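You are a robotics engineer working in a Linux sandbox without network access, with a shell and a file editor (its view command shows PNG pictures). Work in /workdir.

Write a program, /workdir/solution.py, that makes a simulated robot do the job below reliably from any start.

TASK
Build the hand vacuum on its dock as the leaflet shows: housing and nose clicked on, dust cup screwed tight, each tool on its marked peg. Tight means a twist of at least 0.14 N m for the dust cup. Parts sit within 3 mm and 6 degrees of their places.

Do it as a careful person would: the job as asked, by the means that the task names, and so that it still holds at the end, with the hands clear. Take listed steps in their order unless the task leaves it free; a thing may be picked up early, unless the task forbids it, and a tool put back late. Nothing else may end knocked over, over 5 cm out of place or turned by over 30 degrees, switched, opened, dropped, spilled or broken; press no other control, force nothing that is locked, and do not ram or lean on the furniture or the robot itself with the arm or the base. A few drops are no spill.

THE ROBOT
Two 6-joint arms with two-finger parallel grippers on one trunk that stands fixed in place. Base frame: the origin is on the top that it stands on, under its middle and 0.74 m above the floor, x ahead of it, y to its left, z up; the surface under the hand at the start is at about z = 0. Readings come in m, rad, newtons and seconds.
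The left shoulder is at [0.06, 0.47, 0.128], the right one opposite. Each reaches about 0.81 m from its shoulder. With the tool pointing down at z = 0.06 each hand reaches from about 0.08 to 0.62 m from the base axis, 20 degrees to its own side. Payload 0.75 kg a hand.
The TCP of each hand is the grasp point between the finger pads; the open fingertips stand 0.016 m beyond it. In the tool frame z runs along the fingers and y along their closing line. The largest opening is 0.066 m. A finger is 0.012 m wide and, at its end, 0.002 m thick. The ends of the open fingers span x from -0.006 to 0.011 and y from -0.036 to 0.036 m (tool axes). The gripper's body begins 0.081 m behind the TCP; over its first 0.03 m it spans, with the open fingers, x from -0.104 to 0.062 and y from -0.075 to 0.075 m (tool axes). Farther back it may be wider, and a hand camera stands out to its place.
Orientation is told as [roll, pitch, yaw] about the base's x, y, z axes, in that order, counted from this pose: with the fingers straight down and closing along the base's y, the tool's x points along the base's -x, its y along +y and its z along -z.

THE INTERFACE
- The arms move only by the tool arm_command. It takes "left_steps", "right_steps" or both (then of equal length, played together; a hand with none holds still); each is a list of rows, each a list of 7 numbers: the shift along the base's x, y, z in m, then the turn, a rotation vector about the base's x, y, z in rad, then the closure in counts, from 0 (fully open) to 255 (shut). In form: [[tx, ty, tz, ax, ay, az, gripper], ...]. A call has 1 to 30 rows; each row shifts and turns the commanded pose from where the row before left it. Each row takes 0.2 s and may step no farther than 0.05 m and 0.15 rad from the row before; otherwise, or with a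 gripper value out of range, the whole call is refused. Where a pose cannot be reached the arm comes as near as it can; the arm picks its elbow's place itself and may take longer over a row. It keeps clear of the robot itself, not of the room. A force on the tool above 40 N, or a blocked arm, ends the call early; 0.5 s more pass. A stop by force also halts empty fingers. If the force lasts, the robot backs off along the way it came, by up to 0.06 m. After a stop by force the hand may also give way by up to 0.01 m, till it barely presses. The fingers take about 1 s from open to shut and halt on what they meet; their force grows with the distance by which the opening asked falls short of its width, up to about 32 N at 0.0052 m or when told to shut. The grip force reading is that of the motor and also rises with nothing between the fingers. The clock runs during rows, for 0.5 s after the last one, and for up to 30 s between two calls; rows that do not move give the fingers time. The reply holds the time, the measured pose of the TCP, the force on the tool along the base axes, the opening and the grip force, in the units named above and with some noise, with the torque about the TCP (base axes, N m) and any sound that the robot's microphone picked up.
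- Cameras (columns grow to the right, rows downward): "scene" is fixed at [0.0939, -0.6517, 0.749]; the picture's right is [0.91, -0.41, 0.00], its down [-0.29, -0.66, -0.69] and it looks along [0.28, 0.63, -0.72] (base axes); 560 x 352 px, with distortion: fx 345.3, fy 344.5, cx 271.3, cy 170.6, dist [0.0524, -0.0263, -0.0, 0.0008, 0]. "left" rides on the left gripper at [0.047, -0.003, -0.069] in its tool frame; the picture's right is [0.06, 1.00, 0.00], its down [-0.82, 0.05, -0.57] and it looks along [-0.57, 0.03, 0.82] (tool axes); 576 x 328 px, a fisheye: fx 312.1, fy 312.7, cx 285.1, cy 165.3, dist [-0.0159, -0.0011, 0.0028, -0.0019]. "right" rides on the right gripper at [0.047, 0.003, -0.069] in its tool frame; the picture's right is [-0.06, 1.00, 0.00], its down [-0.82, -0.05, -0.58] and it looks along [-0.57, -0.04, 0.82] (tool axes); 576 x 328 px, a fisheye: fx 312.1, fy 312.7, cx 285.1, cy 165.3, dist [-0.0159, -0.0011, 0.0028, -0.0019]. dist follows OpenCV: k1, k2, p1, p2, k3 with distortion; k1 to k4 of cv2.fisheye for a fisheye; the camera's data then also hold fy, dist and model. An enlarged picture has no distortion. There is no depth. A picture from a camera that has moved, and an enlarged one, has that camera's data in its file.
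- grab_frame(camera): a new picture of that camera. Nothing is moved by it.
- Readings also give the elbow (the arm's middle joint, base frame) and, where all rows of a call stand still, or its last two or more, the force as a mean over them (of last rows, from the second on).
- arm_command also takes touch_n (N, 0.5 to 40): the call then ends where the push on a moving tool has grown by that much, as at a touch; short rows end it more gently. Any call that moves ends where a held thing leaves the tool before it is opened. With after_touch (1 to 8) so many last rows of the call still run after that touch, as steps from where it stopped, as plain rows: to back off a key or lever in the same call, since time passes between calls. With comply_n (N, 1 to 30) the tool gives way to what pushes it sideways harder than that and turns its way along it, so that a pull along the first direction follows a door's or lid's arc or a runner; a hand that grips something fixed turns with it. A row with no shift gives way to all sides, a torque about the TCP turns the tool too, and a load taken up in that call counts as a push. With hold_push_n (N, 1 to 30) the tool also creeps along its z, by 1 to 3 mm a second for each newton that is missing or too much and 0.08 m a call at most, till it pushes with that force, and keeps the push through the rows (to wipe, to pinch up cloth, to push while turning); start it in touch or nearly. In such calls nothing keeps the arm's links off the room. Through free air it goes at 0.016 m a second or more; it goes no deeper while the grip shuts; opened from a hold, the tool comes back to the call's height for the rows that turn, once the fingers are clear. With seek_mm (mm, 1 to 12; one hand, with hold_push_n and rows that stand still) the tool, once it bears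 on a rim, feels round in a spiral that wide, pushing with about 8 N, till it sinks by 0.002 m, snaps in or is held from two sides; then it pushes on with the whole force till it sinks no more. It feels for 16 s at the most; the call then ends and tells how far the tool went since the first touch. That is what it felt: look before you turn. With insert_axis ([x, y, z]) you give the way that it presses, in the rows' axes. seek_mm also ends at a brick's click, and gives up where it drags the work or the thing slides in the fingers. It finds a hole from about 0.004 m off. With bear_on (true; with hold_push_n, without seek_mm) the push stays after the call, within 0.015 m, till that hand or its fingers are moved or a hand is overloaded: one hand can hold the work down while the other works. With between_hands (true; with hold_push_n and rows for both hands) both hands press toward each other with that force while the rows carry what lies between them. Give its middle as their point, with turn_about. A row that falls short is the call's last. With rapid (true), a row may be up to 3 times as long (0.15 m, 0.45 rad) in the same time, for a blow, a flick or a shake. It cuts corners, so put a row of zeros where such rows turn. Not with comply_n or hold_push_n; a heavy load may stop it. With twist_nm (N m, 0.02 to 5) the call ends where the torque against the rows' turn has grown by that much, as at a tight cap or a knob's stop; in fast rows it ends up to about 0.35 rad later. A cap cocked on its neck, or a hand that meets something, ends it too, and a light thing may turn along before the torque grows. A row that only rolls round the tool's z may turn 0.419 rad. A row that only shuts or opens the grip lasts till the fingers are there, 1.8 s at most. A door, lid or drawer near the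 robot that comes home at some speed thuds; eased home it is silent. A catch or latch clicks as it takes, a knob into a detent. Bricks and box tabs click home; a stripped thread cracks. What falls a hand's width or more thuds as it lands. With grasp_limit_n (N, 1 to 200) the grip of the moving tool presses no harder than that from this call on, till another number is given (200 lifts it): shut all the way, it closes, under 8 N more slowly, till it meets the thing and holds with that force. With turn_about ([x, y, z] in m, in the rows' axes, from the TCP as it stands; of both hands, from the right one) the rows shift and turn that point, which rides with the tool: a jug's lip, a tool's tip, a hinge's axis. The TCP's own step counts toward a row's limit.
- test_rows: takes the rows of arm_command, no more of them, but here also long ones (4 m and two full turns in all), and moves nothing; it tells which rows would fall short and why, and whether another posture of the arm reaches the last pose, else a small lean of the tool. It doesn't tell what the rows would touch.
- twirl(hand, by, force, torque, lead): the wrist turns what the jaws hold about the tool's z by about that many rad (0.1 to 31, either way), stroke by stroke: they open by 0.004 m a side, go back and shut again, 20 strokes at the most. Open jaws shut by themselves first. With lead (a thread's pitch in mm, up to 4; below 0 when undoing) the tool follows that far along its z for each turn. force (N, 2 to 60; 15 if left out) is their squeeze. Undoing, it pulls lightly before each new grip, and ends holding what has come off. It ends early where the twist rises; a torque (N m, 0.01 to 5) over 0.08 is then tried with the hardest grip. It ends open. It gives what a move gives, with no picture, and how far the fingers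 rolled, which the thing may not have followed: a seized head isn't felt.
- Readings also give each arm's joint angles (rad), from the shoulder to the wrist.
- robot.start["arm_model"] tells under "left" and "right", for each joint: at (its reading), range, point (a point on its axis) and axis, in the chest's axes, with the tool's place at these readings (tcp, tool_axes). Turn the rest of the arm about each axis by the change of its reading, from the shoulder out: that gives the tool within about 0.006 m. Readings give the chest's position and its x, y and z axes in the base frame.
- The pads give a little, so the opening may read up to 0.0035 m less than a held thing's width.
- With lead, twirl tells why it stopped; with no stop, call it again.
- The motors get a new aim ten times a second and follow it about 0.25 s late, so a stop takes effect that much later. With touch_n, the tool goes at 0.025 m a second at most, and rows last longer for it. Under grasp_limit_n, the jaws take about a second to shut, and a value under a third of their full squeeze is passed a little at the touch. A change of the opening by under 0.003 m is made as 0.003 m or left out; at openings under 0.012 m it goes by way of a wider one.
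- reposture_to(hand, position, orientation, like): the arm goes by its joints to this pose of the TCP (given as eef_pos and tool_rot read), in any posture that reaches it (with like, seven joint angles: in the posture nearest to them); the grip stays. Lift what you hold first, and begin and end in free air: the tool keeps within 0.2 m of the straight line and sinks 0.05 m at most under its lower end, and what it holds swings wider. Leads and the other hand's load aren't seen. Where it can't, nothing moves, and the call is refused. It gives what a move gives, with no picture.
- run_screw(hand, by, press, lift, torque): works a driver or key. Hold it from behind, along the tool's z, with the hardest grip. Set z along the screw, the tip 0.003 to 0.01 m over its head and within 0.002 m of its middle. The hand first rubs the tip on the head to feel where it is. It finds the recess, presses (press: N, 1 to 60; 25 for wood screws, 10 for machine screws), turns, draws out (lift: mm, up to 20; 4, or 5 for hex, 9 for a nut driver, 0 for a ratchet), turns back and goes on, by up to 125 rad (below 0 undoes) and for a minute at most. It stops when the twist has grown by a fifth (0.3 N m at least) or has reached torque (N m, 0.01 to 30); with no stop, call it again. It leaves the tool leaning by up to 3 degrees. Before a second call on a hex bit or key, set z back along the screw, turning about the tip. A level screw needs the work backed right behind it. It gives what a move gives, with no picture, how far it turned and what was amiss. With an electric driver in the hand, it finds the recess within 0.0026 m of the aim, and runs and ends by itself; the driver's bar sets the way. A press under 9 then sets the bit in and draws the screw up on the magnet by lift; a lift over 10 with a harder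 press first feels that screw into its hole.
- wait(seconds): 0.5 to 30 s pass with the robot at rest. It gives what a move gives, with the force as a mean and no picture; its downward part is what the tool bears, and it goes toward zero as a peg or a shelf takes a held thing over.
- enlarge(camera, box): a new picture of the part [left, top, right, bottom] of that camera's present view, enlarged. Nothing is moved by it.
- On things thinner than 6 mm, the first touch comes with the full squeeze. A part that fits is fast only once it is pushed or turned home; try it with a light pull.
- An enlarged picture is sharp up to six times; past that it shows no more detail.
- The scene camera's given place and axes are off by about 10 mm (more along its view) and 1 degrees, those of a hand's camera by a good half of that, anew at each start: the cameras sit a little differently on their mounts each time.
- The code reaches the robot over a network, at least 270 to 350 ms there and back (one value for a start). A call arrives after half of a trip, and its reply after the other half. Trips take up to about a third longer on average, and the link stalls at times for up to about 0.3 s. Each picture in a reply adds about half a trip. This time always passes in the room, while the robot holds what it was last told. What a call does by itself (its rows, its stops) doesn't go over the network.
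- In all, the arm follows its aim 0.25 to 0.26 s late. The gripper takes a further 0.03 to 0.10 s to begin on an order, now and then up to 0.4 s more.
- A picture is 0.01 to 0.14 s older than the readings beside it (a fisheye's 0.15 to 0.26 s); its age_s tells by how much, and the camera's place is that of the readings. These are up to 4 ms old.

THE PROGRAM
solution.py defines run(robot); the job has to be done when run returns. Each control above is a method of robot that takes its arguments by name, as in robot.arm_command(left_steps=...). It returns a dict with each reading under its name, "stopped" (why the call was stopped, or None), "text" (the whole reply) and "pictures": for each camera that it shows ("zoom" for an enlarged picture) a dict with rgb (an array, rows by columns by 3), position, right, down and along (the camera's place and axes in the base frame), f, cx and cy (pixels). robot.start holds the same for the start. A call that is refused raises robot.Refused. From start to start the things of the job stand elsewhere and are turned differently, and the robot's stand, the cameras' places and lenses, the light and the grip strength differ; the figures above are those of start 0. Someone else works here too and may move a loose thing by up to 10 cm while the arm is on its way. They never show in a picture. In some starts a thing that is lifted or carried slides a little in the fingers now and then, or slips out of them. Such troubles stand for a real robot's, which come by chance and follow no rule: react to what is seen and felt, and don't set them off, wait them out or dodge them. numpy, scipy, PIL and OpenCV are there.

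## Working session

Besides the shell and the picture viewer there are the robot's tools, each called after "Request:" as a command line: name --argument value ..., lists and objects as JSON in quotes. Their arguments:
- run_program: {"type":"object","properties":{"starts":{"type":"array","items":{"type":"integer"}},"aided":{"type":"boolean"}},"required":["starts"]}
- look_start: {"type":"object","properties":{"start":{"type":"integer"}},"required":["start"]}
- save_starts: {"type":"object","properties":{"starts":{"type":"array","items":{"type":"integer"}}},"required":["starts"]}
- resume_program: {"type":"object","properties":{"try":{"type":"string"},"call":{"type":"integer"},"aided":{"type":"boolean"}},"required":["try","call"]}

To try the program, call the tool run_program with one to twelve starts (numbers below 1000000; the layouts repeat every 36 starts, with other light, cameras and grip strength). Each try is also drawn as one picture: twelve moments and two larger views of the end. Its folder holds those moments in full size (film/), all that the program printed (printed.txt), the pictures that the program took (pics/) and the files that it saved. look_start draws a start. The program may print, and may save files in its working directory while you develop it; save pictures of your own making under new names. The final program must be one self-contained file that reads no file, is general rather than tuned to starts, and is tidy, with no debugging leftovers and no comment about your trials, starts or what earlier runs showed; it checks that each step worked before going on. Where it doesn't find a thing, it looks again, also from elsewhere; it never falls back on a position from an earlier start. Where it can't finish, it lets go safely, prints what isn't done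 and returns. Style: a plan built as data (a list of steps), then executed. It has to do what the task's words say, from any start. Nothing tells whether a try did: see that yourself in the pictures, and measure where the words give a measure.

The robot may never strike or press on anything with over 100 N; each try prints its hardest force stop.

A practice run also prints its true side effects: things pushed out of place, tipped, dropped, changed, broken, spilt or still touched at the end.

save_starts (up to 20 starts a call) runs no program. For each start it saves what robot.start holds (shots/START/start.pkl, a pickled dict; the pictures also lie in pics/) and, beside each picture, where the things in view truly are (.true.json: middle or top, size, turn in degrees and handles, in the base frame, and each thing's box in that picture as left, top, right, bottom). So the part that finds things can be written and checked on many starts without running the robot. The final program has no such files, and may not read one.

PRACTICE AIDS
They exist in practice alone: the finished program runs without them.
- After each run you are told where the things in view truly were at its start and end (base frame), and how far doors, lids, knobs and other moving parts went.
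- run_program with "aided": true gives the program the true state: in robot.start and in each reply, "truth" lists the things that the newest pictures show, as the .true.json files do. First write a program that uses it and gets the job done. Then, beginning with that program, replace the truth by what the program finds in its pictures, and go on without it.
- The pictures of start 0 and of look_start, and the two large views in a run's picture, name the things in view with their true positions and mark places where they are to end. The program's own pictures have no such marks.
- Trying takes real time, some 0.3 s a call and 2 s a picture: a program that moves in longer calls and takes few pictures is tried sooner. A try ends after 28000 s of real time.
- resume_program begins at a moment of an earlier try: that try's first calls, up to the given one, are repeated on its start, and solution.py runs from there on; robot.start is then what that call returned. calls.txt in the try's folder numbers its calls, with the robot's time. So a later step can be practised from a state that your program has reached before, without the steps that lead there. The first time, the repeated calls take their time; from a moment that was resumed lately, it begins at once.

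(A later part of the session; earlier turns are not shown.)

```bash
cd /workdir; cat src/c_vision.py; cat dev/build.py dev/exp_a.py dev/exp_b.py dev/resume.py dev/hooks.py
```

```text
# ---------------------------------------------------------------- pictures

WELL_MET, MET = 0.36, 0.24  # share of a thing's edges that a picture shows: beyond doubt, and enough
RAGGED = {'dusting brush': 1.3}  # makes up for edges that no smooth shape meets well


class View:
    """An enlarged picture of a hand camera, with the pose that it was taken from."""

    def __init__(self, picture, arm):
        self.rgb, self.focal = picture['rgb'], picture['f']
        self.centre = np.array([picture['cx'], picture['cy']])
        self.size = np.array(self.rgb.shape[1::-1])
        self.arm, self.readings, self.pose = arm, arm.readings, arm.pose @ arm.mount
        self.blockers = [hand.outline() for hand in arm.cell.arms]
        self.fields = {}

    def recalibrate(self):
        """Takes over what has been learnt about the arm since the picture was taken."""
        tool = forward(self.arm.side, self.readings + self.arm.offsets)
        self.pose, self.blockers[self.arm.cell.arms.index(self.arm)].pose = tool @ self.arm.mount, tool

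    @property
    def eye(self):
        return self.pose[:3, 3]

    @property
    def lens(self):
        return np.c_[np.diag([self.focal] * 3)[:, :2], np.r_[self.centre, 1]] @ self.pose[:3, :3].T

    def project(self, points):
        v = local(self.pose, points)
        return self.centre + self.focal * v[..., :2] / np.maximum(v[..., 2:], MM)

    def on_level(self, pixels, z):
        rays = np.c_[(pixels - self.centre) / self.focal, np.ones(len(pixels))] @ self.pose[:3, :3].T
        return self.eye + rays * (z - self.eye[2]) / np.minimum(rays[:, 2:], -1e-3)

    def shows(self, points, others=()):
        pixels = self.project(points)
        seen = ((pixels > 3) & (pixels < self.size - 4)).all(1)
        seen[seen] = ~hidden(points[seen], self.eye, (*self.blockers, *others))
        return seen

    @cached_property
    def raw(self):
        """Edge directions as doubled-angle vectors, as long as the edges are strong."""
        image = cv2.GaussianBlur(np.log(self.rgb.astype(np.float32) + 25), (0, 0), 1.0)
        gx, gy = (cv2.Sobel(image, -1, *order, scale=1 / 8) for order in ((1, 0), (0, 1)))
        total = np.ones((1, 3), np.float32)
        return cv2.GaussianBlur(np.dstack([cv2.transform(gx * gx - gy * gy, total),
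                                           cv2.transform(2 * gx * gy, total)]), (0, 0), 0.7)

    @cached_property
    def grain(self):
        return float(2.5 * np.sqrt(np.median(norm(self.raw[::4, ::4]))) + 0.004)

    def field(self, blur):
        """The edge directions, all of about one length, and blurred."""
        raw = self.raw
        field = raw / (np.hypot(raw[..., 0], raw[..., 1]) + self.grain ** 2)[..., None]
        return cv2.GaussianBlur(field, (0, 0), blur) * (1 + blur / 3) if blur else field

    def lines(self, blur, masked=False):
        """The field, packed. If masked, without the hands and with their mask for a third layer."""
        if (blur, masked) not in self.fields:
            field = self.field(blur)
            if masked:
                field = np.dstack([field, np.ones_like(self.unhidden)]) * self.unhidden[..., None]
            self.fields[blur, masked] = packed(field)
        return self.fields[blur, masked]

    def open_ground(self, things):
        """A mask of the pixels that show neither a hand nor one of the things."""
        columns, rows = self.size // 6
        pixels = (grid(range(rows), range(columns))[:, ::-1] + 0.5) * self.size / (columns, rows)
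        seen = self.shows(self.on_level(np.clip(pixels, 4, self.size - 5), -6 * MM), things)
        mask = cv2.erode(seen.reshape(rows, columns).astype(np.float32), np.ones((3, 3)))
        return cv2.resize(mask, tuple(self.size))

    @cached_property
    def unhidden(self):
        return self.open_ground(())

    @cached_property
    def tones(self):
        """What each pixel says for (1) or against (-1) each paint, at half size and packed."""
        image = cv2.GaussianBlur(np.log(self.rgb.astype(np.float32) + 8), (0, 0), 1.0)[::2, ::2]
        board = grid(np.arange(0.2, 0.48, 0.015), np.arange(-0.36, 0.37, 0.015), [BOARD_TOP])
        board, mask = self.project(board[self.shows(board)]) / 2, self.unhidden[::2, ::2]
        grey = sample(image, board) if len(board) > 25 else image[mask > 0.5] - 0.18
        red, green, blue = np.moveaxis(image - np.median(grey, 0), -1, 0)
        edges = self.field(0)[::2, ::2]
        rough = cv2.GaussianBlur(norm(edges), (0, 0), 2) - norm(cv2.GaussianBlur(edges, (0, 0), 2))
        rough *= np.clip(self.eye[2] / self.focal / (0.35 * MM), 1, 2.3)
        traits = (red + green + blue) / 3, red - green, green - blue, rough
        tones = np.array([np.min([np.clip(np.minimum(trait - low, high - trait) / soft, -1, 1)
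                                  for trait, (low, high), soft in zip(traits, ranges, SOFTNESS)], 0)
                          for ranges in PAINTS.values()]) * mask
        tones[0] = np.minimum(tones[0], 0.15)
        return packed(tones)

    def trace(self, thing, others=(), spacing=5):
        """The thing's visible edges: points, pixels, normals in the picture, and weights."""
        pixel = norm(thing.centre - self.eye) / self.focal
        points, tangents = thing.shape.edges(local(thing.pose, self.eye), spacing * pixel)
        points, tangents = carry(thing.pose, points), tangents @ thing.pose[:3, :3].T
        seen = self.shows(points, [other for other in others if other.name != thing.name])
        points, tangents = points[seen], tangents[seen]
        pixels = self.project(points)
        runs = (self.project(points + 0.1 * pixel * tangents) - pixels) * 10
        return points, pixels, unit(runs[:, ::-1] * (-1, 1)), np.minimum(norm(runs), 1)

    def match(self, pixels, normals, reach):
        """Offset and strength of the best edge across each pixel."""
        offsets = np.arange(-reach - 1, reach + 1.01, 0.5)
        raw = sample(self.raw, pixels[:, None] + offsets[:, None] * normals[:, None])
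        across = np.sqrt(np.maximum((raw * doubled(normals)[:, None]).sum(2), 0))
        across = cv2.GaussianBlur(across, (5, 1), 1.0)
        aligned = np.minimum(across / (np.sqrt(norm(raw)) + 1e-9), 1) ** 6
        before, here, after = across[:, :-2], across[:, 1:-1], across[:, 2:]
        strength = ((here > before) & (here >= after)) * aligned[:, 1:-1] / (
            1 + (self.grain / (here + 1e-9)) ** 2)
        best = np.arange(len(pixels)), np.argmax(
            strength * np.exp(-0.5 * (offsets[1:-1] / (0.6 * reach)) ** 2), 1)
        bend = np.minimum(before[best] - 2 * here[best] + after[best], -1e-9)
        fine = np.clip(0.25 * (before[best] - after[best]) / bend, -0.25, 0.25)
        return offsets[1:-1][best[1]] + fine, strength[best]

    def gradient(self, points, normals):
        """How far each point's pixel goes along its normal for a shift of the point."""
        v = local(self.pose, points)
        return (self.focal / v[:, 2:] * np.c_[normals, -(normals * v[:, :2]).sum(1) / v[:, 2]]
                @ self.pose[:3, :3].T)


def hidden(points, eye, things):
    behind, rays = np.zeros(len(points), bool), unit(points - eye)
    for thing in things:
        offset = thing.centre - eye
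        test = ~behind & (norm(offset - rays * (rays @ offset)[:, None]) < thing.shape.radius)
        if test.any():
            behind[test] = thing.shape.hides(local(thing.pose, points[test]), local(thing.pose, eye))
    return behind


def packed(image):
    return np.clip(60 * image + 128.5, 0, 255).astype(np.uint8)


def unpacked(image, x=None, y=None):
    """The values of a packed image, or those at some pixels. They are 0 outside it."""
    if x is not None:
        image = cv2.remap(image, x, y, cv2.INTER_LINEAR, borderValue=(128, 128, 128))
    return (image - np.float32(128)) / 60


def sample(image, pixels):
    flat = pixels.reshape(-1, pixels.shape[-2], 2).astype(np.float32)
    return cv2.remap(image, flat, None, cv2.INTER_LINEAR).reshape(*pixels.shape[:-1], -1)


def doubled(normals):
    x, y = normals[..., 0], normals[..., 1]
    return np.stack([x * x - y * y, 2 * x * y], -1).astype(np.float32)


def spread(across, up, tilt, spin):
    """How unsure a pose is, in millimetres and degrees."""
    return np.array([across * MM, across * MM, up * MM, tilt * DEG, tilt * DEG, spin * DEG]) + 1e-7


def agreement(view, thing, steps, others):
    """How well the picture's edges meet the thing's after each of these small steps."""
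    points, _, normals, weights = view.trace(thing, others, spacing=10)
    if len(points) < 8:
        return np.zeros(len(steps))
    centre, lens = thing.centre, view.lens
    width = view.focal / norm(centre - view.eye) * steps[:, :2].std(0).max()
    blur = next((b for b in (8, 4, 2, 1) if b <= width / 3), 0)
    maps = np.dstack([lens @ turn(steps[:, 3:]), (centre - view.eye + steps[:, :3]) @ lens.T])
    arms = np.c_[points - centre, np.ones(len(points))].T.astype(np.float32)
    x, y, z = (maps[:, k].astype(np.float32) @ arms for k in range(3))
    found, wanted = unpacked(view.lines(blur), x / z, y / z), doubled(normals)
    agree = np.maximum(found[..., 0] * wanted[:, 0] + found[..., 1] * wanted[:, 1], 0)
    return (agree * np.sqrt(agree)) @ weights.astype(np.float32)


def search(views, thing, unsure, others=()):
    """Moves the thing to where its edges meet the pictures' best, by sampling ever closer."""
    root = np.diag(unsure)
    for turn_number in range(4):
        steps = RANDOM.standard_normal((1200, 6)) @ root.T
        steps[0] = 0
        scores = sum(agreement(view, thing, steps, others) for view in views)
        if not scores.any():
            return
        best = steps[np.argsort(-scores)[:25]]
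        thing.pose = nudged(thing.pose, best[:3 if turn_number else 1].mean(0), thing.centre)
        root = np.linalg.cholesky(0.5 * np.cov(best.T) + 0.12 * root @ root.T)


def fit(views, things, unsure, others=(), reaches=(6, 4, 3, 2, 1.5), priors=None):
    """Moves the things, and all views but the first, till the edges meet.

    Returns how well each thing's edges are met (0 to 1) in each view.
    """
    sigma = np.concatenate(list(unsure) + [spread(0, 0, 0, 0)]
                           + [spread(1.5, 1.5, 0.3, 0.3)] * (len(views) - 1))
    priors = [*(priors or [thing.pose for thing in things]), *(view.pose for view in views)]
    scores = np.zeros((len(things), len(views)))
    for reach in reaches:
        pivots = [thing.centre for thing in things] + [view.eye for view in views]
        blocks = {}
        for (k, thing), (i, view) in itertools.product(enumerate(things), enumerate(views)):
            points, pixels, normals, weights = view.trace(thing, [*things, *others])
            if len(points) >= 8:
                slope, rows = view.gradient(points, normals), np.zeros((len(points), len(sigma)))
                for index, way in ((k, 1), (len(things) + i, -1)):
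                    rows[:, 6 * index:6 * index + 6] = way * np.c_[
                        slope, np.cross(points - pivots[index], slope)]
                blocks[k, i] = (rows, *view.match(pixels, normals, reach), weights)
        if not blocks:
            break
        rows, offsets, strengths, weights = map(np.concatenate, zip(*blocks.values()))
        pull = np.concatenate([gap(prior, item.pose, local(item.pose, pivot)) for prior, item, pivot
                               in zip(priors, [*things, *views], pivots)])
        step = np.zeros(len(sigma))
        for _ in range(3):
            trust = 0.5 * weights * strengths / (1 + ((offsets - rows @ step) / (0.4 * reach)) ** 2)
            step = np.linalg.solve(rows.T @ (trust[:, None] * rows) + np.diag(sigma ** -2),
                                   rows.T @ (trust * offsets) + pull / sigma ** 2)
        for item, own, pivot in zip([*things, *views], step.reshape(-1, 6), pivots):
            item.pose = nudged(item.pose, own, pivot)
        for key, (rows, offsets, strengths, weights) in blocks.items():
            met = strengths * np.exp(-0.5 * ((offsets - rows @ step) / 0.9) ** 2)
            scores[key] = met @ weights / (weights.sum() + 5) * RAGGED.get(things[key[0]].name, 1)
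    return scores


def align_mouth(view, thing):
    """Turns the slot nozzle as its black mouth lies, if the view shows that."""
    if thing.name != 'slot nozzle' or unit(local(thing.pose, view.eye) - thing.shape.height * UP)[2] < 0.3:
        return
    spots = grid(*[np.arange(-70, 70) * 0.2 * MM] * 2, [thing.shape.height]).reshape(140, 140, 3)
    grey = sample(view.rgb.astype(np.float32), view.project(carry(thing.pose, spots))).sum(2)
    grey = cv2.GaussianBlur(grey, (0, 0), 1.5)
    count, blobs = cv2.connectedComponents(np.uint8(grey < np.percentile(grey, (5, 20)).mean()))
    for mouth in (spots[blobs == k, :2] for k in range(1, count) if np.sum(blobs == k) > 1200):
        variances, axes = np.linalg.eigh(np.cov(mouth.T))
        angle = wrap(np.arctan2(-axes[0, 1], axes[1, 1]), np.pi)
        log('    mouth', (np.sqrt(variances) / MM).round(2), round(angle / DEG, 1))  #DEV
        if (abs(np.sqrt(variances) / MM - (1.25, 5.05)) < (0.2, 0.3)).all():
            thing.pose = thing.pose @ pose(axes=about(2, angle))


def locate(view, thing, unsure, others=(), scales=(1, 1, 2, 2, 3.5, 3.5)):
    """Finds a thing near where it is thought to be; returns how well its edges are met.

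    As long as they are met badly, it searches again, wider by the given scales.
    """
    prior, best = thing.pose, 0
    if thing.name == 'slot nozzle' and lean(prior) < 0.3:
        unsure = unsure * (1, 1, 1, 1, 1, 0.05)  # its outline hardly tells how it is turned
    for attempt, scale in enumerate(scales):
        trial = thing.at(prior)
        search([view], trial, scale * unsure, others)
        score = fit([view], [trial], [scale * unsure], others, priors=[prior])[0, 0]
        if score > best + 0.015 * scale:
            thing.pose, best = trial.pose, score
        if attempt and best > WELL_MET:
            break
    align_mouth(view, thing)
    return best
"""python3 dev/build.py [final | dev/exp_x.py]  -> solution.py (and dev/core.py for offline use)"""
import sys,glob,re
src=''.join(open(f).read() for f in sorted(glob.glob('/workdir/src/*.py')))
arg=sys.argv[1] if len(sys.argv)>1 else ''
devsrc="import os,sys; os.environ['OPENBLAS_NUM_THREADS']='1'; sys.path.insert(0,'/workdir/dev')\n"+src
open('/workdir/dev/core.py','w').write(devsrc)
if arg=='final': out=''.join(l for l in src.splitlines(True) if not l.rstrip().endswith('#DEV'))
elif arg=='core': sys.exit()
else: out=devsrc+(open(arg).read() if arg else '')
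open('/workdir/solution.py','w').write(out); compile(out,'solution.py','exec'); print(len(out.splitlines()),'lines')

dev.most = 9
exec(open('/workdir/dev/quiet.py').read())
dev.most = 5
dev.cp = '/workdir/runs/022_start110/cp_put_slot_nozzle_5.pkl'
exec(open('/workdir/dev/resume.py').read())
_run0=run
def run(robot):
    import pickle
    robot.start['pictures']=pickle.load(open('/workdir/shots/0/start.pkl','rb'))['pictures']
    _run0(robot)
"""development hooks (stripped from the final program)"""
import os; os.environ['OPENBLAS_NUM_THREADS']='1'
import pickle,time,cv2,numpy as np,traceback,sys
np.set_printoptions(precision=4,suppress=True,linewidth=200)
PLAIN={'stops so far','t','text','stopped','pictures','chest position','chest axes','truth'}
class Dev:
    n=0; t=0; k=0; truth=None; file=None; echo=False; cell=None; cp=None; stop_at=None; strokes=14; cps=0; troubles=0; most=99
    def grip(s,stroke): return 20
    def call(s,cell,control,arguments,reply):
        s.n+=1; s.t=reply.get('t',s.t); s.cell=cell
        if reply.get('truth'): s.truth={t['name']:t for t in reply['truth']}
        extra={k:v for k,v in reply.items() if k not in PLAIN and not k.startswith(('left_','right_')) and 'joints allow' not in k and 'it has an f' not in k}
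        if reply.get('stopped') or extra: log('  !!',control,reply.get('stopped'),str(extra)[:400])
        s.reply=reply
    def told(s,name):
        if s.truth and name in s.truth: log('      truth',s.truth[name])
    def trouble(s):
        log('   at',[(f.name,f.lineno) for f in traceback.extract_tb(sys.exc_info()[2])]); s.troubles+=1
        if s.troubles>s.most: raise SystemError('too many troubles')
    def ending(s):
        import resource; log('peak MB',resource.getrusage(resource.RUSAGE_SELF).ru_maxrss//1024)
        if sys.exc_info()[0]: log(traceback.format_exc())
    def check(s,things):
        import json,glob
        T={}
        for f in glob.glob('/workdir/shots/%d/pics/*.true.json'%(s.start()%36)):
            d=json.load(open(f)); d=d if isinstance(d,list) else d.get('things',d); T.update({t['name']:t for t in d})
        o=[]
        for n,t in T.items():
            if n.split()[0] in ('hand','charging'): continue
            if n not in things: o.append(n+' MISSING'); continue
            c=things[n].shape.corners@things[n].pose[:3,:3].T+things[n].pose[:3,3]; e=np.linalg.norm((c.min(0)+c.max(0))/2-t['centre'])*1e3; a=np.degrees(np.arccos(np.clip(things[n].pose[2,2],-1,1)))-(t.get('tilt') or 0)
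            if e>16 or (abs(a)>12 and 'foam' not in n): o.append('%s off %.0f mm %.0f deg'%(n,e,a))
        log('survey check',o)
    def checkpoint(s,job,step):
        tag=(step.action+' '+step.part).strip().replace(' ','_')
        if os.path.exists('cp_%s.pkl'%tag): s.cps+=1; tag+='_%d'%s.cps
        arms=[{k:(v.name if k=='load' and v else tuple(v) if k=='grip' and v else v) for k,v in a.__dict__.items() if k!='cell'} for a in job.cell.arms]
        pickle.dump(dict(call=s.n,done=[(d.action,d.part) for d in job.done],things={k:t.pose for k,t in job.things.items() if isinstance(k,str)},arms=arms,heard=job.cell.heard,setbacks=job.cell.setbacks),open('cp_%s.pkl'%tag,'wb')); log('checkpoint',tag,'call',s.n)
        if s.stop_at==(step.action,step.part): raise KeyboardInterrupt('planned stop') if 0 else SystemError('planned stop')
    def restore(s,job,f,g):
        d=pickle.load(open(f,'rb')); shapes=dict(g['PARTS'],dock=g['DOCK'],board=g['BOARD'],leaflet=g['LEAFLET']); job.things.clear(); s.n=d['call']
        job.done={p for p in g['PLAN'] if (p.action,p.part) in d.get('done',[])}; job.cell.heard=d.get('heard',''); job.cell.setbacks=d.get('setbacks',0)
        job.things.update({k:g['Thing'](k,shapes[k],p) for k,p in d['things'].items()})
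        for a,v in zip(job.cell.arms,d['arms']): a.__dict__.update(v); a.load=job.things.get(a.load); a.grip=a.grip and g['Grip'](*a.grip)
    def resume(s,job,g):
        if s.cp: s.restore(job,s.cp,g)
    def start(s): return int(os.getcwd().split('start')[-1].split('_')[0])
dev=Dev()
def log(*a):
    if dev.echo: print(*a); return
    if dev.file is None: dev.file=open('log.txt','w')
    print('%4d %5.0f %4.0f'%(dev.n,dev.t,time.process_time()),*a,file=dev.file,flush=True)
def overlay(view,things,others=()):
    im=(255*(view.rgb[...,::-1]/255.)**0.7).astype(np.uint8).copy()
    for t in things:
        for u in view.trace(t,[*things,*others],spacing=8)[1]: cv2.circle(im,tuple(np.round(u*8).astype(int)),8,(0,0,255),-1,16,3)
    return im
def keep(tag,view,things=(),others=(),**more):
    if dev.echo: return
    dev.k+=1; name='v%03d_%s'%(dev.k,tag.replace(' ','_'))
    cell=view.arm.cell
    d=dict(png=cv2.imencode('.jpg',view.rgb,[1,98,cv2.IMWRITE_JPEG_SAMPLING_FACTOR,cv2.IMWRITE_JPEG_SAMPLING_FACTOR_444])[1],f=view.focal,c=view.centre,pose=view.pose,arm=view.arm.name,readings=view.readings,hands=[(b.name,b.pose,b.shape.members[0][0].members[0][1][1,3]*2) for b in view.blockers],
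           things={t.name:t.pose for t in things},world={k:t.pose for k,t in cell.things.items()},truth=dev.truth,call=dev.n,**more)
    pickle.dump(d,open(name+'.pkl','wb')); cv2.imwrite(name+'.jpg',overlay(view,list(things),others),[1,80]); log('    kept',name)
```

```bash
cd /workdir; grep -n "SOFT" src/*.py; cat dev/foam.py; python3 dev/foam.py 022 025 028 2>&1 | head -70
```

```text
src/b_shapes.py:16:SOFTNESS = 0.15, 0.02, 0.04, 0.2  # of these ranges' ends
src/b_shapes.py:329:SOFT = {'foam filter': 2}  # N of grip for what gives between the fingers
src/c_vision.py:100:                                  for trait, (low, high), soft in zip(traits, ranges, SOFTNESS)], 0)
src/i_eyes.py:155:        if part.name in SOFT:
src/j_hands.py:36:        arm.jaws(0, SOFT.get(thing.name, 200))
src/j_hands.py:38:        if abs(arm.opening - arm.grip.width) > (14 if thing.name in SOFT else 7) * MM:
import re,glob,sys
R=[]
for f in sum((sorted(glob.glob('/workdir/runs/%s_start*/log.txt'%r)) for r in sys.argv[1:]),[]):
    for blk in open(f).read().split('===== ')[1:]:
        if not blk.startswith('put the foam'): continue
        s=re.search(r'shut (\S+) for \S+ (\S+)',blk); w=re.findall(r'width (\S+)',blk); t=re.search('TROUBLE (.*)',blk); tilt=re.search(r'tilt (\d+)',blk)
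        fz=[float(x.split()[2]) for x in re.findall(r'sink .*\] \[(.*?)\]',blk)]
        if s and w: R.append((float(w[-1]),f.split('/')[3][-3:],s[1],s[2],tilt[1],fz[:4],t[1][-45:] if t else ''))
for r in sorted(R): print(*r)
0.0288 134 0.0338 1.3 30 [0.73, 3.18, 1.31, 0.89] 
0.0291 159 0.0338 2.1 0 [0.55, 4.65, 1.22, 1.05] 
0.0292 183 0.0295 8.1 45 [0.9, 2.72, 3.61, 4.09] 
0.0293 140 0.0351 7.7 15 [0.9, 4.1, 1.74, 1.23] 
0.0293 154 0.0304 7.5 52 [1.0, 1.58, 4.27, 4.12] r or its place is not where it should be seen
0.0296 153 0.0345 1.6 45 [0.58, 3.53, 0.93, 1.72] 
0.0297 199 0.0344 1.4 15 [0.75, 3.0, 1.19, 0.75] 
0.0298 133 0.0319 1.2 15 [0.77, 2.62, 3.97, 0.69] 
0.03 158 0.0317 6.8 45 [0.82, 1.3, 3.89, 1.53] 
0.0302 113 0.0309 5.4 15 [1.35, 3.8, 1.32, 1.05] 
0.0302 188 0.0308 7.1 15 [1.12, 4.22, 1.42, 0.76] 
0.0302 194 0.0339 1.1 45 [0.97, 2.69, 1.14, 1.75] 
0.0303 147 0.0342 0.7 45 [0.61, -0.24, 2.97, 0.95] 
0.0304 166 0.033 10.8 30 [0.02, 1.96, 4.02, 0.93] 
0.0304 195 0.0339 1.6 0 [0.57, 3.12, 2.84, 0.9] 
0.0307 137 0.0347 1.4 15 [0.94, 3.41, 0.92, 1.21] 
0.0308 186 0.0318 10.2 15 [0.96, 3.43, 3.44, 2.0] r or its place is not where it should be seen
0.0314 110 0.0344 2.3 52 [0.34, 2.47, 3.3, 0.81] 
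0.0314 182 0.0333 0.4 52 [0.32, 2.21, 2.73, 3.46] 
0.0315 157 0.0347 6.1 15 [0.9, 3.76, 0.84, 1.08] 
0.0316 175 0.0332 7.5 30 [-0.76, 4.05, 1.29, 1.08] 
0.0317 165 0.0319 3.3 0 [0.89, 3.44, 1.44, 0.89] 
0.0318 145 0.0343 7.3 15 [1.02, 2.6, 3.41, 1.15] 
0.0319 144 0.0344 0.0 45 [0.69, 1.58, 2.74, 0.87] 
0.0324 120 0.0341 1.9 15 [1.01, 1.11, 0.85, 0.33] 
0.0325 168 0.0345 7.7 30 [0.89, 2.96, 2.25, 0.55] r or its place is not where it should be seen
0.0326 143 0.0344 6.9 15 [0.61, 1.4, 1.13, 0.95] 
0.0327 135 0.0324 1.1 15 [1.04, 1.53, 1.34, 0.78] 
0.0327 160 0.0343 7.4 30 [0.86, 0.94, 1.92, 0.87] 
0.0328 114 0.0348 8.6 15 [0.99, 1.85, 0.71, 1.55] 
0.0328 136 0.0342 6.5 0 [0.82, 0.91, 0.93, 0.73] 
0.0328 154 0.0335 3.7 45 [] l; the commanded pose is now the measured one
0.0329 152 0.034 5.2 15 [1.03, 1.79, 0.55, 0.97] 
0.033 148 0.0343 1.1 30 [1.03, 0.42, 0.85, 0.56] 
0.033 155 0.0339 4.2 60 [0.87, 0.57, 0.52, 0.95] 
0.0335 181 0.034 1.8 15 [1.38, 1.22, 1.15, 0.96] 
0.0336 115 0.0336 1.3 45 [0.83, 0.97, 0.61, 0.91] 
0.0364 186 0.0357 14.9 45 [1.19, 1.58, 0.91, 0.96] 
0.0371 154 0.0347 9.0 30 [0.72, 0.76, 0.9, 0.61] 
```

```bash
cd /workdir; cat src/e_cell.py
```

```text
# ---------------------------------------------------------------- the room and ways through it

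ARM_FOOT = Turned([(0, 0), (125, 0), (125, 35), (107, 80), (97, 170), (0, 170)])
UNKNOWN = [Hull(grid((50, 800), (-350, 350), (0, 120))), Hull(grid((180, 800), (-650, 650), (0, 120))),
           Hull(grid((490, 800), (-330, 330), (0, 120)).tolist()
                + grid((570, 800), (-330, 330), (290,)).tolist())]
RUN_UP = 50 * MM  # straight way of the fingers to a grip and away from it
FAR, CRUISING = 0.03, 0.095  # room that is plenty; height that clears whatever stands on the board


class Cell:
    """Both arms and all that is known to stand round them."""

    def __init__(self, robot):
        self.robot, self.state, self.heard = robot, robot.start, ''
        self.arms = [Arm(self, name) for name in ('left', 'right')]
        self.things = {k: Thing('unknown', shape, pose()) for k, shape in enumerate(UNKNOWN)}
        self.feet = [Thing('foot', ARM_FOOT, pose((x, y, 0)))
                     for x, y in ((0.06, 0.47), (0.06, -0.47), (-0.05, 0))]
        self.setbacks = 0

    def call(self, control, **arguments):
        try:
            reply = getattr(self.robot, control)(**arguments)
        except self.robot.Refused as refusal:
            dev.n += 1; log('  !! refused', control, refusal)  #DEV
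            raise NoWay(f'{control} was refused: {refusal}') from refusal
        self.state = reply if 'left_joint angles' in reply else self.state
        self.heard += str(reply.get('heard') or '')
        dev.call(self, control, arguments, reply)  #DEV
        for arm in self.arms:
            if arm.load:
                arm.load.pose = arm.pose @ invert(arm.grasp)
        return reply

    def whim(self, shape):
        """Random costs, so that a try after a setback goes another way."""
        return 0.25 * min(self.setbacks, 4) * RANDOM.random(shape)

    @property
    def floors(self):
        """What a loose part may rest on. Only one that has fallen can lie on the dock."""
        return [self.things[name] for name in ('board', 'dock')[:1 + bool(self.setbacks)]]

    def nearer_arm(self, point):
        return min(self.arms, key=lambda arm: norm(point - shoulder(arm.side)))

    def obstacles(self, but=()):
        carried = [arm.load for arm in self.arms]
        return [thing for thing in (*self.things.values(), *self.feet)
                if thing.name not in but and thing not in carried]

    def rooms(self, arm, q, opening=None, cargo=None, but=(), alone=False):
        """Distances of the arm and its cargo from the table, itself, the other arm and each thing."""
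        opening = arm.opening if opening is None else opening
        centres, radii = arm.balls(q, opening, arm.cargo if cargo is None else cargo)
        palm, limbs = centres[:, -10 - len(PALM_BALLS):-13, None], centres[:, None, -10:]
        rooms = [(centres[:, :-3, 2] - radii[:-3]).min(1),
                 (norm(palm - limbs).min(2) - PALM_BALLS[:-3, 3]).min(1) - 0.04]
        if not alone:
            postures = np.vstack([arm.other.joints, arm.other.claimed])
            others, sizes = arm.other.balls(postures, arm.other.opening, arm.other.cargo)
            others, sizes = np.vstack(others), np.tile(sizes, len(postures))
            near = norm(centres - others.mean(0)) < norm(others - others.mean(0)).max() + 0.12
            room = np.ones(near.shape)
            room[near] = (cdist(centres[near], others) - np.maximum(sizes, 0.008)).min(1, initial=1)
            rooms.append((room - radii).min(1) - 0.005)
        centres, radii = centres[:, :-3], radii[:-3]
        low, high = centres.min(1), centres.max(1)
        for thing in self.obstacles(but):
            corners = carry(thing.pose, thing.shape.corners)
            near = ((low < corners.max(0) + 0.07) & (high > corners.min(0) - 0.07)).all(1)
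            rooms.append(np.full(len(q), FAR))
            if near.any():
                rooms[-1][near] = (thing.shape.distance(local(thing.pose, centres[near])) - radii).min(1)
        return np.transpose(rooms)

    def clearance(self, arm, q, *details, **more):
        return np.minimum(self.rooms(arm, q, *details, **more).min(1), FAR)

    @staticmethod
    def ways(arm, goal):
        """Postures, and ways through them from the arm's own (0) to the goal (1), the shortest first."""
        nodes, exits, middles = [arm.joints, goal], [[0], [1]], [[]]
        for end, own in zip(nodes[:2], exits):
            T = forward(arm.side, end)
            inward = unit((shoulder(arm.side) - T[:3, 3]) * (1, 1, 0))
            for up, back, home in grid((0, 0.05, 0.11, 0.18), (0, 0.07), (0, 0.09))[1:]:
                q = inverse(arm.side, shifted(T, up * UP - back * T[:3, 2] + home * inward))
                if reachable(q):
                    own.append(len(nodes))
                    nodes.append(q)
        for waist, lift in grid(np.linspace(arm.joints[0], goal[0], 3), (-0.9, -0.4)):
            middles.append([len(nodes)])
            nodes.append(np.r_[waist, lift, 1.1 - lift, (arm.joints[3:] + goal[3:]) / 2])
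        lengths = cdist(nodes * LEVERS, nodes * LEVERS)
        ways = [list(dict.fromkeys([0, a, *middle, b, 1]))
                for a, middle, b in itertools.product(exits[0], middles, exits[1])]
        ways.sort(key=lambda way: lengths[way[:-1], way[1:]].sum() + 0.02 * len(way))
        return np.array(nodes), lengths, ways

    def route(self, arm, goal, margin, height):
        """A short way of straight legs in joint space that keeps this margin and height, or None.

        Near its two ends it need only win room from what they are close to.
        """
        nodes, lengths, ways = self.ways(arm, goal)
        tips, at_ends = forward(arm.side, nodes[:2])[:, :3, 3], self.rooms(arm, nodes[:2])
        if at_ends[1].min() < 0:
            return None
        margins, slopes = np.full((2, at_ends.shape[1]), [[margin], [8 * margin]])
        margins[0], slopes[0] = height, 8 * height
        clear = {}

        def is_clear(leg):
            if leg not in clear:
                q = np.linspace(*nodes[list(leg)], int(lengths[leg] / 0.014) + 2)
                away = np.maximum(cdist(forward(arm.side, q)[:, :3, 3], tips) - 0.01, 0)
                wanted = (at_ends - 1.5 * MM + slopes * away[..., None]).min(1)
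                clear[leg] = (self.rooms(arm, q) >= np.minimum(margins, wanted)).all()
            return clear[leg]

        for way in ways:
            legs = sorted(zip(way, way[1:]), key=lambda leg: (leg not in clear, lengths[leg]))
            if all(map(is_clear, legs)):
                return nodes[way[1:]]
            if len(clear) > 150:
                break
        return None

    def drive(self, arm, goal):
        """Goes to a posture by a free way, and checks that the arm has got there."""
        for attempt in range(3):
            self.steady(arm)
            ways = (self.route(arm, goal, *room) for room in ((0.018, CRUISING), (0.012, 0.03), (0.006, 0.01)))
            way = next((way for way in ways if way is not None), None)
            if way is None and not attempt and self.clearance(arm, arm.joints[None]) < 10 * MM:
                log('  !! withdraw', arm.name)  #DEV
                self.withdraw(arm)
                continue
            if way is None:
                log('  no way', arm.name, arm.joints, goal, (self.rooms(arm, np.array([arm.joints, goal])) * 1e3).round(0))  #DEV
                raise NoWay(f'no free way for the {arm.name} arm')
            arm.follow(way, 0.16 if arm.load else 0.22, hold=1)
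            miss = gap(forward(arm.side, goal), arm.pose)
            if norm(miss[:3]) < 14 * MM and norm(miss[3:]) < 3 * DEG and abs(arm.joints - goal).max() < 0.3:
                return self.steady(arm)
            log('  !! missed', arm.name, goal, arm.joints - goal, miss)  #DEV
            arm.reset_aim()
        raise Trouble(f'the {arm.name} arm does not get where it is sent')

    def withdraw(self, arm):
        """Draws the hand straight back, or up where that gives it more room."""
        def worth(route):
            room = self.clearance(arm, route)
            return min(room[-1], 10 * MM) + 3 * min(room.min(), 2 * MM)

        goals = [shifted(backed(arm.pose, back * RUN_UP), up * RUN_UP * UP)
                 for back, up in ((1, 0), (1.3, 0), (0.7, 0.7), (0.6, 0), (0, 1), (0, 1.8))]
        routes = [route for route in map(arm.line, goals) if reachable(route).all()]
        if routes:
            arm.follow(max(routes, key=worth), 0.08, hold=1)

    def steady(self, arm):
        """Sets an aim right that a stop has shifted, if the arm has room for that."""
        if not arm.aim_known and self.clearance(arm, arm.joints[None]) > 12 * MM:
            log('  !! reset', arm.name)  #DEV
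            arm.reset_aim()

    def travel(self, arm, goal):
        """Drives to a posture, with the other arm out of the way unless that holds something."""
        if not reachable(goal):
            raise NoWay(f'the {arm.name} arm does not reach')
        if not arm.other.grips:
            self.park(arm.other)
        self.drive(arm, goal)

    def park(self, arm):
        goal = inverse(arm.side, pose((0.27, 0.42 * arm.side, 0.3), pointing(-0.3 * arm.side, 0.2)))
        if abs(arm.joints - goal).max() > 0.1:
            self.drive(arm, goal)

    def viewpoints(self, arm, point, distances, elevations, rolls=(0,)):
        """Free postures whose camera looks at the point, as joints and (heading, elevation, distance)."""
        ahead = np.arctan2(*(point - shoulder(arm.side))[1::-1])
        choices = grid(ahead + np.arange(-5, 6) * 0.3, elevations, distances, rolls)
        heading, elevation, distance, roll = choices.T
        sight = pointing(heading, np.pi / 2 - elevation)
        axes = sight @ about(2, roll) @ about(1, 25 * DEG)
        eyes = point - distance[:, None] * sight[..., 2]
        q = inverse(arm.side, pose(eyes - axes @ arm.mount[:3, 3], axes))
        free = reachable(q)
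        if free.any():
            free[free] = self.clearance(arm, q[free], alone=not arm.other.grips) > 0.022
        if not free.any():
            raise NoWay(f'the {arm.name} camera gets no view')
        return q[free], choices[free]
```

```bash
cd /workdir; grep -n "foam" src/*.py; sed -n 300,330p src/b_shapes.py; cat src/h_grips.py
```

```text
src/b_shapes.py:307:    'foam filter': Turned(
src/b_shapes.py:329:SOFT = {'foam filter': 2}  # N of grip for what gives between the fingers
src/h_grips.py:11:    'foam filter': [(16, 37, 8)],
src/i_eyes.py:104:            if thing.name == 'foam filter' and lean(thing.pose) > 120 * DEG:
src/k_job.py:39:    Step('put', 'foam filter', 'motor housing', (0, 0, 48), depth=34, drop=12),
         (18.5, 68.8), (18.5, 58), (0, 58)], [('teal', -1, 58, 99), ('dark', 58, 99, 99)]),
    'fan motor': Turned(
        [(0, 0), (16.5, 0), (18, 1.5), (18, 22), (18, 30.2), (20.5, 30.2), (20.5, 36), (18.5, 38), (0, 38)],
        [('tan', 22, 30, 99), ('dark', 30, 99, 99), ('plain', 30, 99, 12)]),
    'motor housing': Turned(
        [(23.2, 0), (25, 0), (25, 48), (22, 48), (22, 59), (19.3, 59), (19.3, 48), (5, 48), (5, 80),
         (3.3, 82), (0, 82), (0, 44), (22, 44), (22, 1.2)], [('dark', -1, 59, 99)]),
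    'foam filter': Turned(
        [(6.5, 0), (17.4, 0), (18.6, 1.1), (18.6, 20.9), (17.4, 22), (5.5, 22), (5.5, 1.1)], [('yellow', -1, 99, 99)]),
    'pleated filter': Turned(
        [(7, 0), (16.5, 0), (16.5, 4), (15.9, 4), (13.9, 32), (14.5, 32), (14.5, 35), (13.5, 36), (0, 36),
         (0, 20), (5.5, 20), (5.5, 1.5)], [('orange', -1, 4, 99), ('orange', 32, 99, 99)]),
    'mesh shroud': Turned(
        [(20.6, 0), (21.4, 0), (21.4, 50), (19.4, 52), (0, 52), (0, 50), (19.4, 50), (19.4, 1.2)],
        [('mesh', 10, 42, 99), ('dark', 2, 51, 20)]),
    'dust cup': Turned(
        [(22.4, 0), (25, 0), (25, 11.8), (25, 72), (25, 75), (12, 75), (12, 85.8), (10.8, 87), (9, 87),
         (9, 72), (22.4, 72)], [('teal', -1, 12, 99), ('teal', 72, 99, 99)]),
    'nose cone': Turned(
        [(12.8, 0), (24, 0), (24, 8), (20, 12.5), (9.5, 22), (9.5, 35.2), (8.7, 36), (7, 36), (7, 12.5),
         (12.1, 12.5), (12.1, 0.9)], [('white', -1, 99, 99)]),
    'slot nozzle': Turned(
        [(11, 0), (13, 0), (13, 24), (4.1, 85, 7.1), (2.4, 85, 7.1), (10, 24), (10, 1)], [('dark', -1, 99, 99)]),
    'dusting brush': Turned(
        [(11, 0), (13, 0), (13, 24), (17, 30), (17, 34), (16.2, 34), (17, 52), (10, 52), (10, 24), (10, 1)],
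        [('dark', -1, 34, 99), ('tan', 34, 99, 99)]),
    'wide nozzle': Turned(
        [(11, 0), (13, 0), (13, 24), (6.2, 58, 22), (4.6, 58, 22), (10, 24), (10, 1)], [('dark', -1, 99, 99)]),
}
SOFT = {'foam filter': 2}  # N of grip for what gives between the fingers
LYING = dict(zip(PARTS, (90, 87, 90, 90, 93, 90, 90, 116, 94, 87, 100)))  # degrees from upright


# ---------------------------------------------------------------- choosing grips

# Where a part may be held: at what height, how wide it is there, how far toward the
# fingertips its axis lies, and for the flat nozzles from what side (degrees).
BANDS = {
    'battery handle': [(30, 50, 3), (44, 50, 3)],
    'fan motor': [(35.5, 41, 8), (15, 36, 7)],
    'motor housing': [(22, 50, 3), (34, 50, 3)],
    'foam filter': [(16, 37, 8)],
    'pleated filter': [(27, 29, 7)],
    'mesh shroud': [(26, 43, 4), (38, 43, 4)],
    'dust cup': [(36, 50, 3), (50, 50, 3), (62, 50, 3)],
    'nose cone': [(33, 19, 9)],
    'slot nozzle': [(18, 26, 8), (32, 25.5, 6), (52, 24, 5, 0), (46, 21, 6, 90)],
    'dusting brush': [(18, 26, 8), (36, 34, 6)],
    'wide nozzle': [(12.5, 26, 10, 0), (18, 26, 8), (36, 23, 6, 90), (57, 56.4, 5, 0)],
}
LEDGES = {'motor housing': (48, 44), 'dust cup': (75, 24), 'nose cone': (22, 19)}  # height, and the width above it
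TILTS = np.r_[-165:181:15, -52.5, 52.5]  # degrees between the fingers and the part's downward axis
LIFT, SHOVE = 40 * MM, 50 * MM
SHUT = 4 * MM  # opening of fingers that push
Grips = namedtuple('Grips', 'poses widths openings tilts')
Grip = namedtuple('Grip', 'pose width opening')


def spun(place, shape):
    """The poses that the shape's symmetry makes alike."""
    return place @ pose(axes=about(2, np.arange(0, 360, 10 if shape.round else 180) * DEG))


@cache
def grips(name):
    """Kinds of grip on a part. Each has several tool poses, which its symmetry makes alike."""
    shape, kinds = PARTS[name], []
    alike = np.arange(0, 360, 15 if shape.round else 180)
    for height, width, depth, *side in BANDS[name]:
        sides = side or np.arange(0, alike[1], 15)
        for tilt, heading in grid(TILTS, sides):
            axes = pointing((heading + alike) * DEG, tilt * DEG)
            tools = pose((height * UP - axes @ (3, 0, depth)) * MM, axes)
            way = backed(tools[:1], np.linspace(0, RUN_UP, 9)[:, None])
            palm = shape.distance(carry(tools[0], PALM_BALLS[:, :3])) - PALM_BALLS[:, 3]
            shut = shape.distance(carry(tools[0], finger_points(width * MM)))
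            openings = [opening for opening in np.minimum(np.arange(12, 30, 4) + width, 66) * MM
                        if shape.distance(carry(way, finger_points(opening))).min() > 4.4 * MM]
            if palm.min() > 4 * MM and shut.min() > -1.2 * MM and openings:
                kinds.append((tools, width * MM, openings[0], tilt * DEG))
    return Grips(*map(np.array, zip(*kinds)))


def pressing_grips(name):
    """Kinds of grip that have the lowest corner of each fingertip just over the part's ledge."""
    height, width = LEDGES[name]
    tilts = np.array([15, 25, 35, 45, 55]) * DEG
    axes = np.array([pointing(np.arange(24) * np.pi / 12, tilt) for tilt in tilts])
    tools = pose(((height + 2.5) * UP - axes @ (8, 0, 15.5)) * MM, axes)
    return Grips(tools, np.full(len(tilts), width * MM), np.full(len(tilts), (width + 16) * MM), tilts)


def grip_of(kinds, kind, alike):
    return Grip(kinds.poses[kind, alike], kinds.widths[kind], kinds.openings[kind])


def strain(q):
    """How near a posture is to a stretched elbow, a straight wrist or a joint's stop."""
    stops = np.minimum(q - LOWEST, HIGHEST - q)
    return (np.maximum(1 - stops / (0.3, 0.3, 0.75, 0.3, 0.35, 0.9), 0) ** 2) @ (1, 1, 1.5, 1, 1, 1)


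def hardship(cell, arm, thing, tools, openings, rise):
    """What it costs to hold the thing with each of the tool poses, to lift it and to let it go."""
    stations = np.stack([tools, backed(tools, RUN_UP / 2), backed(tools, RUN_UP),
                         shifted(tools, UP * rise / 2), shifted(tools, UP * rise)], 1)
    q = inverse(arm.side, stations)
    good = reachable(q).all(1) & (abs(q - q[:, :1]).max((1, 2)) < 0.9)
    costs = cell.whim(len(tools))
    for k in range(5 if rise else 3):
        if good.any():
            room = cell.clearance(arm, q[good, k], openings[good], NOTHING, [thing.name], not arm.other.grips)
            costs[good] += np.maximum(1 - room / (12 * MM), 0) ** 2 * (1.5 if k == 0 else 0.6)
            good[good] = room > 1.5 * MM
    slant = abs(tools[:, 2, 1])
    return np.where(good, costs + strain(q).max(1) + 2 * slant ** 2, np.inf)


def grip_costs(cell, arm, thing, kinds, rise=LIFT, among=None):
    """The cost of each kind of grip and each of its poses on the thing."""
    costs = np.full(kinds.poses.shape[:2], np.inf)
    among = np.ones(len(costs), bool) if among is None else among
    tools = thing.pose @ kinds.poses[among].reshape(-1, 4, 4)
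    openings = np.repeat(kinds.openings[among], costs.shape[1])
    costs[among] = hardship(cell, arm, thing, tools, openings, rise).reshape(-1, costs.shape[1])
    return costs


def easiest_grip(cell, arms, thing, kinds, liking):
    """The arm and the grip that cost least on a thing which stays where it is."""
    costs = np.array([grip_costs(cell, arm, thing, kinds, 0, np.isfinite(liking)) + liking[:, None] for arm in arms])
    if not np.isfinite(costs.min()):
        raise NoWay(f'no grip on the {thing.name}')
    k, kind, alike = np.unravel_index(costs.argmin(), costs.shape)
    log('  grip', thing.name, arms[k].name, round(kinds.tilts[kind] / DEG), costs.min().round(2))  #DEV
    return arms[k], grip_of(kinds, kind, alike)


def free_spots(cell, thing, count=6):
    """Level spots, well apart, with much room round them."""
    board, others = cell.things['board'], cell.obstacles([thing.name, 'board'])
    spots = grid(np.arange(0.2, 0.5, 0.02), np.arange(-0.4, 0.41, 0.02), [0.025])
    spots = spots[ground(spots[:, None] + level_grid(0.04, 0.04, 0.04), [board]).all(1)]
    room = np.min([other.shape.distance(local(other.pose, spots)) for other in others], 0)
    worth, chosen = np.minimum(room, 0.075) - 0.06 * norm(spots - thing.centre), []
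    worth[room < thing.shape.radius + 8 * MM] = -np.inf
    while len(chosen) < count and np.isfinite(worth).any():
        chosen.append(spots[np.argmax(worth)])
        worth[norm(spots - chosen[-1]) < 0.11] = -np.inf
    return chosen


def resting_places(cell, thing):
    """Free places where the part may stand, then those where it may lie, each with its bother."""
    standing = [about(2, spin) for spin in np.arange(1 if thing.shape.round else 4) * np.pi / 4]
    lying = [about(2, k * np.pi / 3) @ about(1, LYING[thing.name] * DEG) for k in range(6)]
    for bother, ways in ((1.5, standing), (4, lying)):
        for spot, axes in itertools.product(free_spots(cell, thing), ways):
            yield bother, resting(thing.name, axes, spot, [cell.things['board']])


def grounded(cell, thing):
    """The part on the ground that it is seen just above or in, as the arms misjudge heights a little."""
    rise = resting(thing.name, thing.pose[:3, :3], thing.centre, cell.floors).centre - thing.centre
    return thing.at(shifted(thing.pose, rise * (norm(rise) < 6 * MM)))


Move = namedtuple('Move', 'cost arm grip place')  # no place: straight into the assembly


def plan_move(cell, thing, seat, rise, direct=True):
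    """The next grip on a part, and where to set it down first if no grip suits its seat as well."""
    kinds = grips(thing.name)
    upright = abs(kinds.tilts) < 95 * DEG
    liking = 0.6 * ((abs(kinds.tilts) - 35 * DEG) / (50 * DEG)) ** 2 + 0.3 * (kinds.tilts < 0)

    def costs(part, rise=LIFT, among=None):
        return np.array([grip_costs(cell, arm, part, kinds, rise, among) for arm in cell.arms])

    def cheapest(rest, place=None):
        totals = now.min(2) + rest
        k, kind = np.unravel_index(totals.argmin(), totals.shape)
        return Move(totals[k, kind], cell.arms[k], grip_of(kinds, kind, now[k, kind].argmin()), place)

    now = costs(grounded(cell, thing))
    to_go = costs(thing.at(seat), rise, upright).min(2) + liking  # for each arm and kind of grip
    best = cheapest(to_go + (0 if direct else np.inf))
    for bother, down in resting_places(cell, thing):
        if best.cost < bother + 0.7:
            break
        useful = np.isfinite(now).any((0, 2)) | np.isfinite(to_go).any(0) | upright & (lean(down.pose) < DEG)
        there = costs(down, among=useful).min(2)
        there += bother + min((there + to_go).min(), 20 + 10 * norm(down.centre - seat[:3, 3]))
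        best, to_go = min(best, cheapest(there, down.pose), key=lambda move: move.cost), np.minimum(to_go, there)
    if not np.isfinite(best.cost):
        raise NoWay(f'no grip on the {thing.name}')
    return best


def shoves(cell, thing):
    """Points just behind a part from which a fingertip would push it into the open, with their ways and costs."""
    corners, others = carry(thing.pose, thing.shape.corners), cell.obstacles([thing.name, 'board'])
    floors = cell.things['board'], cell.things['dock']
    for way, across, _ in about(2, np.arange(16) * np.pi / 8).transpose(0, 2, 1):
        moved = corners + np.linspace(0, SHOVE, 6)[:, None, None] * way
        rooms = np.min([other.shape.distance(local(other.pose, moved)).min(1) for other in others], 0)
        if rooms.min() < min(rooms[0], 0) - 4 * MM:
            continue
        goal = grounded(cell, thing.at(shifted(thing.pose, SHOVE * way)))
        cost = min(6, *(grip_costs(cell, arm, goal, grips(thing.name)).min() for arm in cell.arms))
        cost += 5 * norm(goal.centre - floors[0].centre) - 40 * min(rooms[-1], FAR)
        for aside in np.linspace(-0.7, 0.7, 5) * ((corners - thing.centre) @ across).max():
            path = thing.centre + aside * across + np.outer(np.arange(-60, 20) * MM, way)
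            path[:, 2] = ground(path[:, None] + level_grid(0.006, 0.006, 0.006), floors).max(1) + 4 * MM
            path[:, 2] = np.maximum.accumulate(path[::-1, 2])[::-1]
            apart = thing.shape.distance(local(thing.pose, path))
            tip = path[np.argmax(apart < 8 * MM)]
            if thing.shape.distance(local(thing.pose, tip + np.outer(np.arange(30) * MM, way))).min() < -2 * MM:
                yield tip, way, cost + 20 * abs(aside)


def plan_shove(cell, thing):
    """An arm, and the poses between which its shut fingers push a part to where it can be taken."""
    axes = pointing(*grid(np.arange(0, 360, 20), (0, 20, 35, 50, 65)).T * DEG)
    points, choices = carry(pose(axes=axes), finger_points(SHUT)), []
    lowest = points[np.arange(len(axes)), points[..., 2].argmin(1)]
    for (tip, way, cost), arm in itertools.product(shoves(cell, thing), cell.arms):
        starts = pose(tip - lowest, axes)
        room = thing.shape.distance(local(thing.pose, carry(starts, finger_points(SHUT)))).min(1)
        costs = np.where(room > -3 * MM, cost + 100 * np.maximum(3 * MM - room, 0), np.inf)
        for share in (0, 0.4, 0.8, 1.2):
            tools = shifted(starts, share * SHOVE * way)
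            costs += hardship(cell, arm, thing, tools, np.full(len(axes), SHUT), 0) / 2
        start = starts[costs.argmin()]
        choices.append((costs.min(), arm, start, shifted(start, 1.2 * SHOVE * way)))
        if np.isfinite(costs.min()): log('   ', arm.name, tip, way, costs.min().round(2), start[:3, 2])  #DEV
    cost, *shove = min(choices, key=lambda choice: choice[0], default=[np.inf])
    if not np.isfinite(cost):
        raise NoWay(f'no grip on the {thing.name}, and no way to push it')
    log('shove', round(cost, 2), shove[0].name, shove[1][:3, 3], shove[2][:3, 3], shove[1][:3, 2])  #DEV
    return shove


def plan_stroke(cell, arm, thing):
    """The grip that turns an upright part farthest clockwise with ease, and the angle of that turn."""
    kinds = grips(thing.name)
    low = kinds.poses[:, 0, 2, 3] < 0.65 * thing.shape.height
    costs = grip_costs(cell, arm, thing, kinds, 0, low & (kinds.tilts > -1e-3) & (kinds.tilts < 70 * DEG))
    q = inverse(arm.side, thing.pose @ kinds.poses)
    worst, strokes = costs, []
    for count in range(1, 9):
        jump = abs(np.roll(q, count, 1) - np.roll(q, count - 1, 1)).max(2)
        worst = np.where(jump < 0.6, np.maximum(worst, np.roll(costs, count, 1)), np.inf)
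        totals = worst + 4 / count + 0.5 * kinds.tilts[:, None]
        strokes.append((totals.min(), count, *np.unravel_index(totals.argmin(), totals.shape)))
    cost, count, kind, alike = min(strokes)
    if not np.isfinite(cost):
        raise NoWay(f'no way to turn the {thing.name}')
    log('  stroke', arm.name, 'tilt', round(kinds.tilts[kind] / DEG), 'by', count * 15, 'cost', cost.round(2), q[kind, alike], q[kind, alike - count])  #DEV
    return grip_of(kinds, kind, alike), count * 15 * DEG
```

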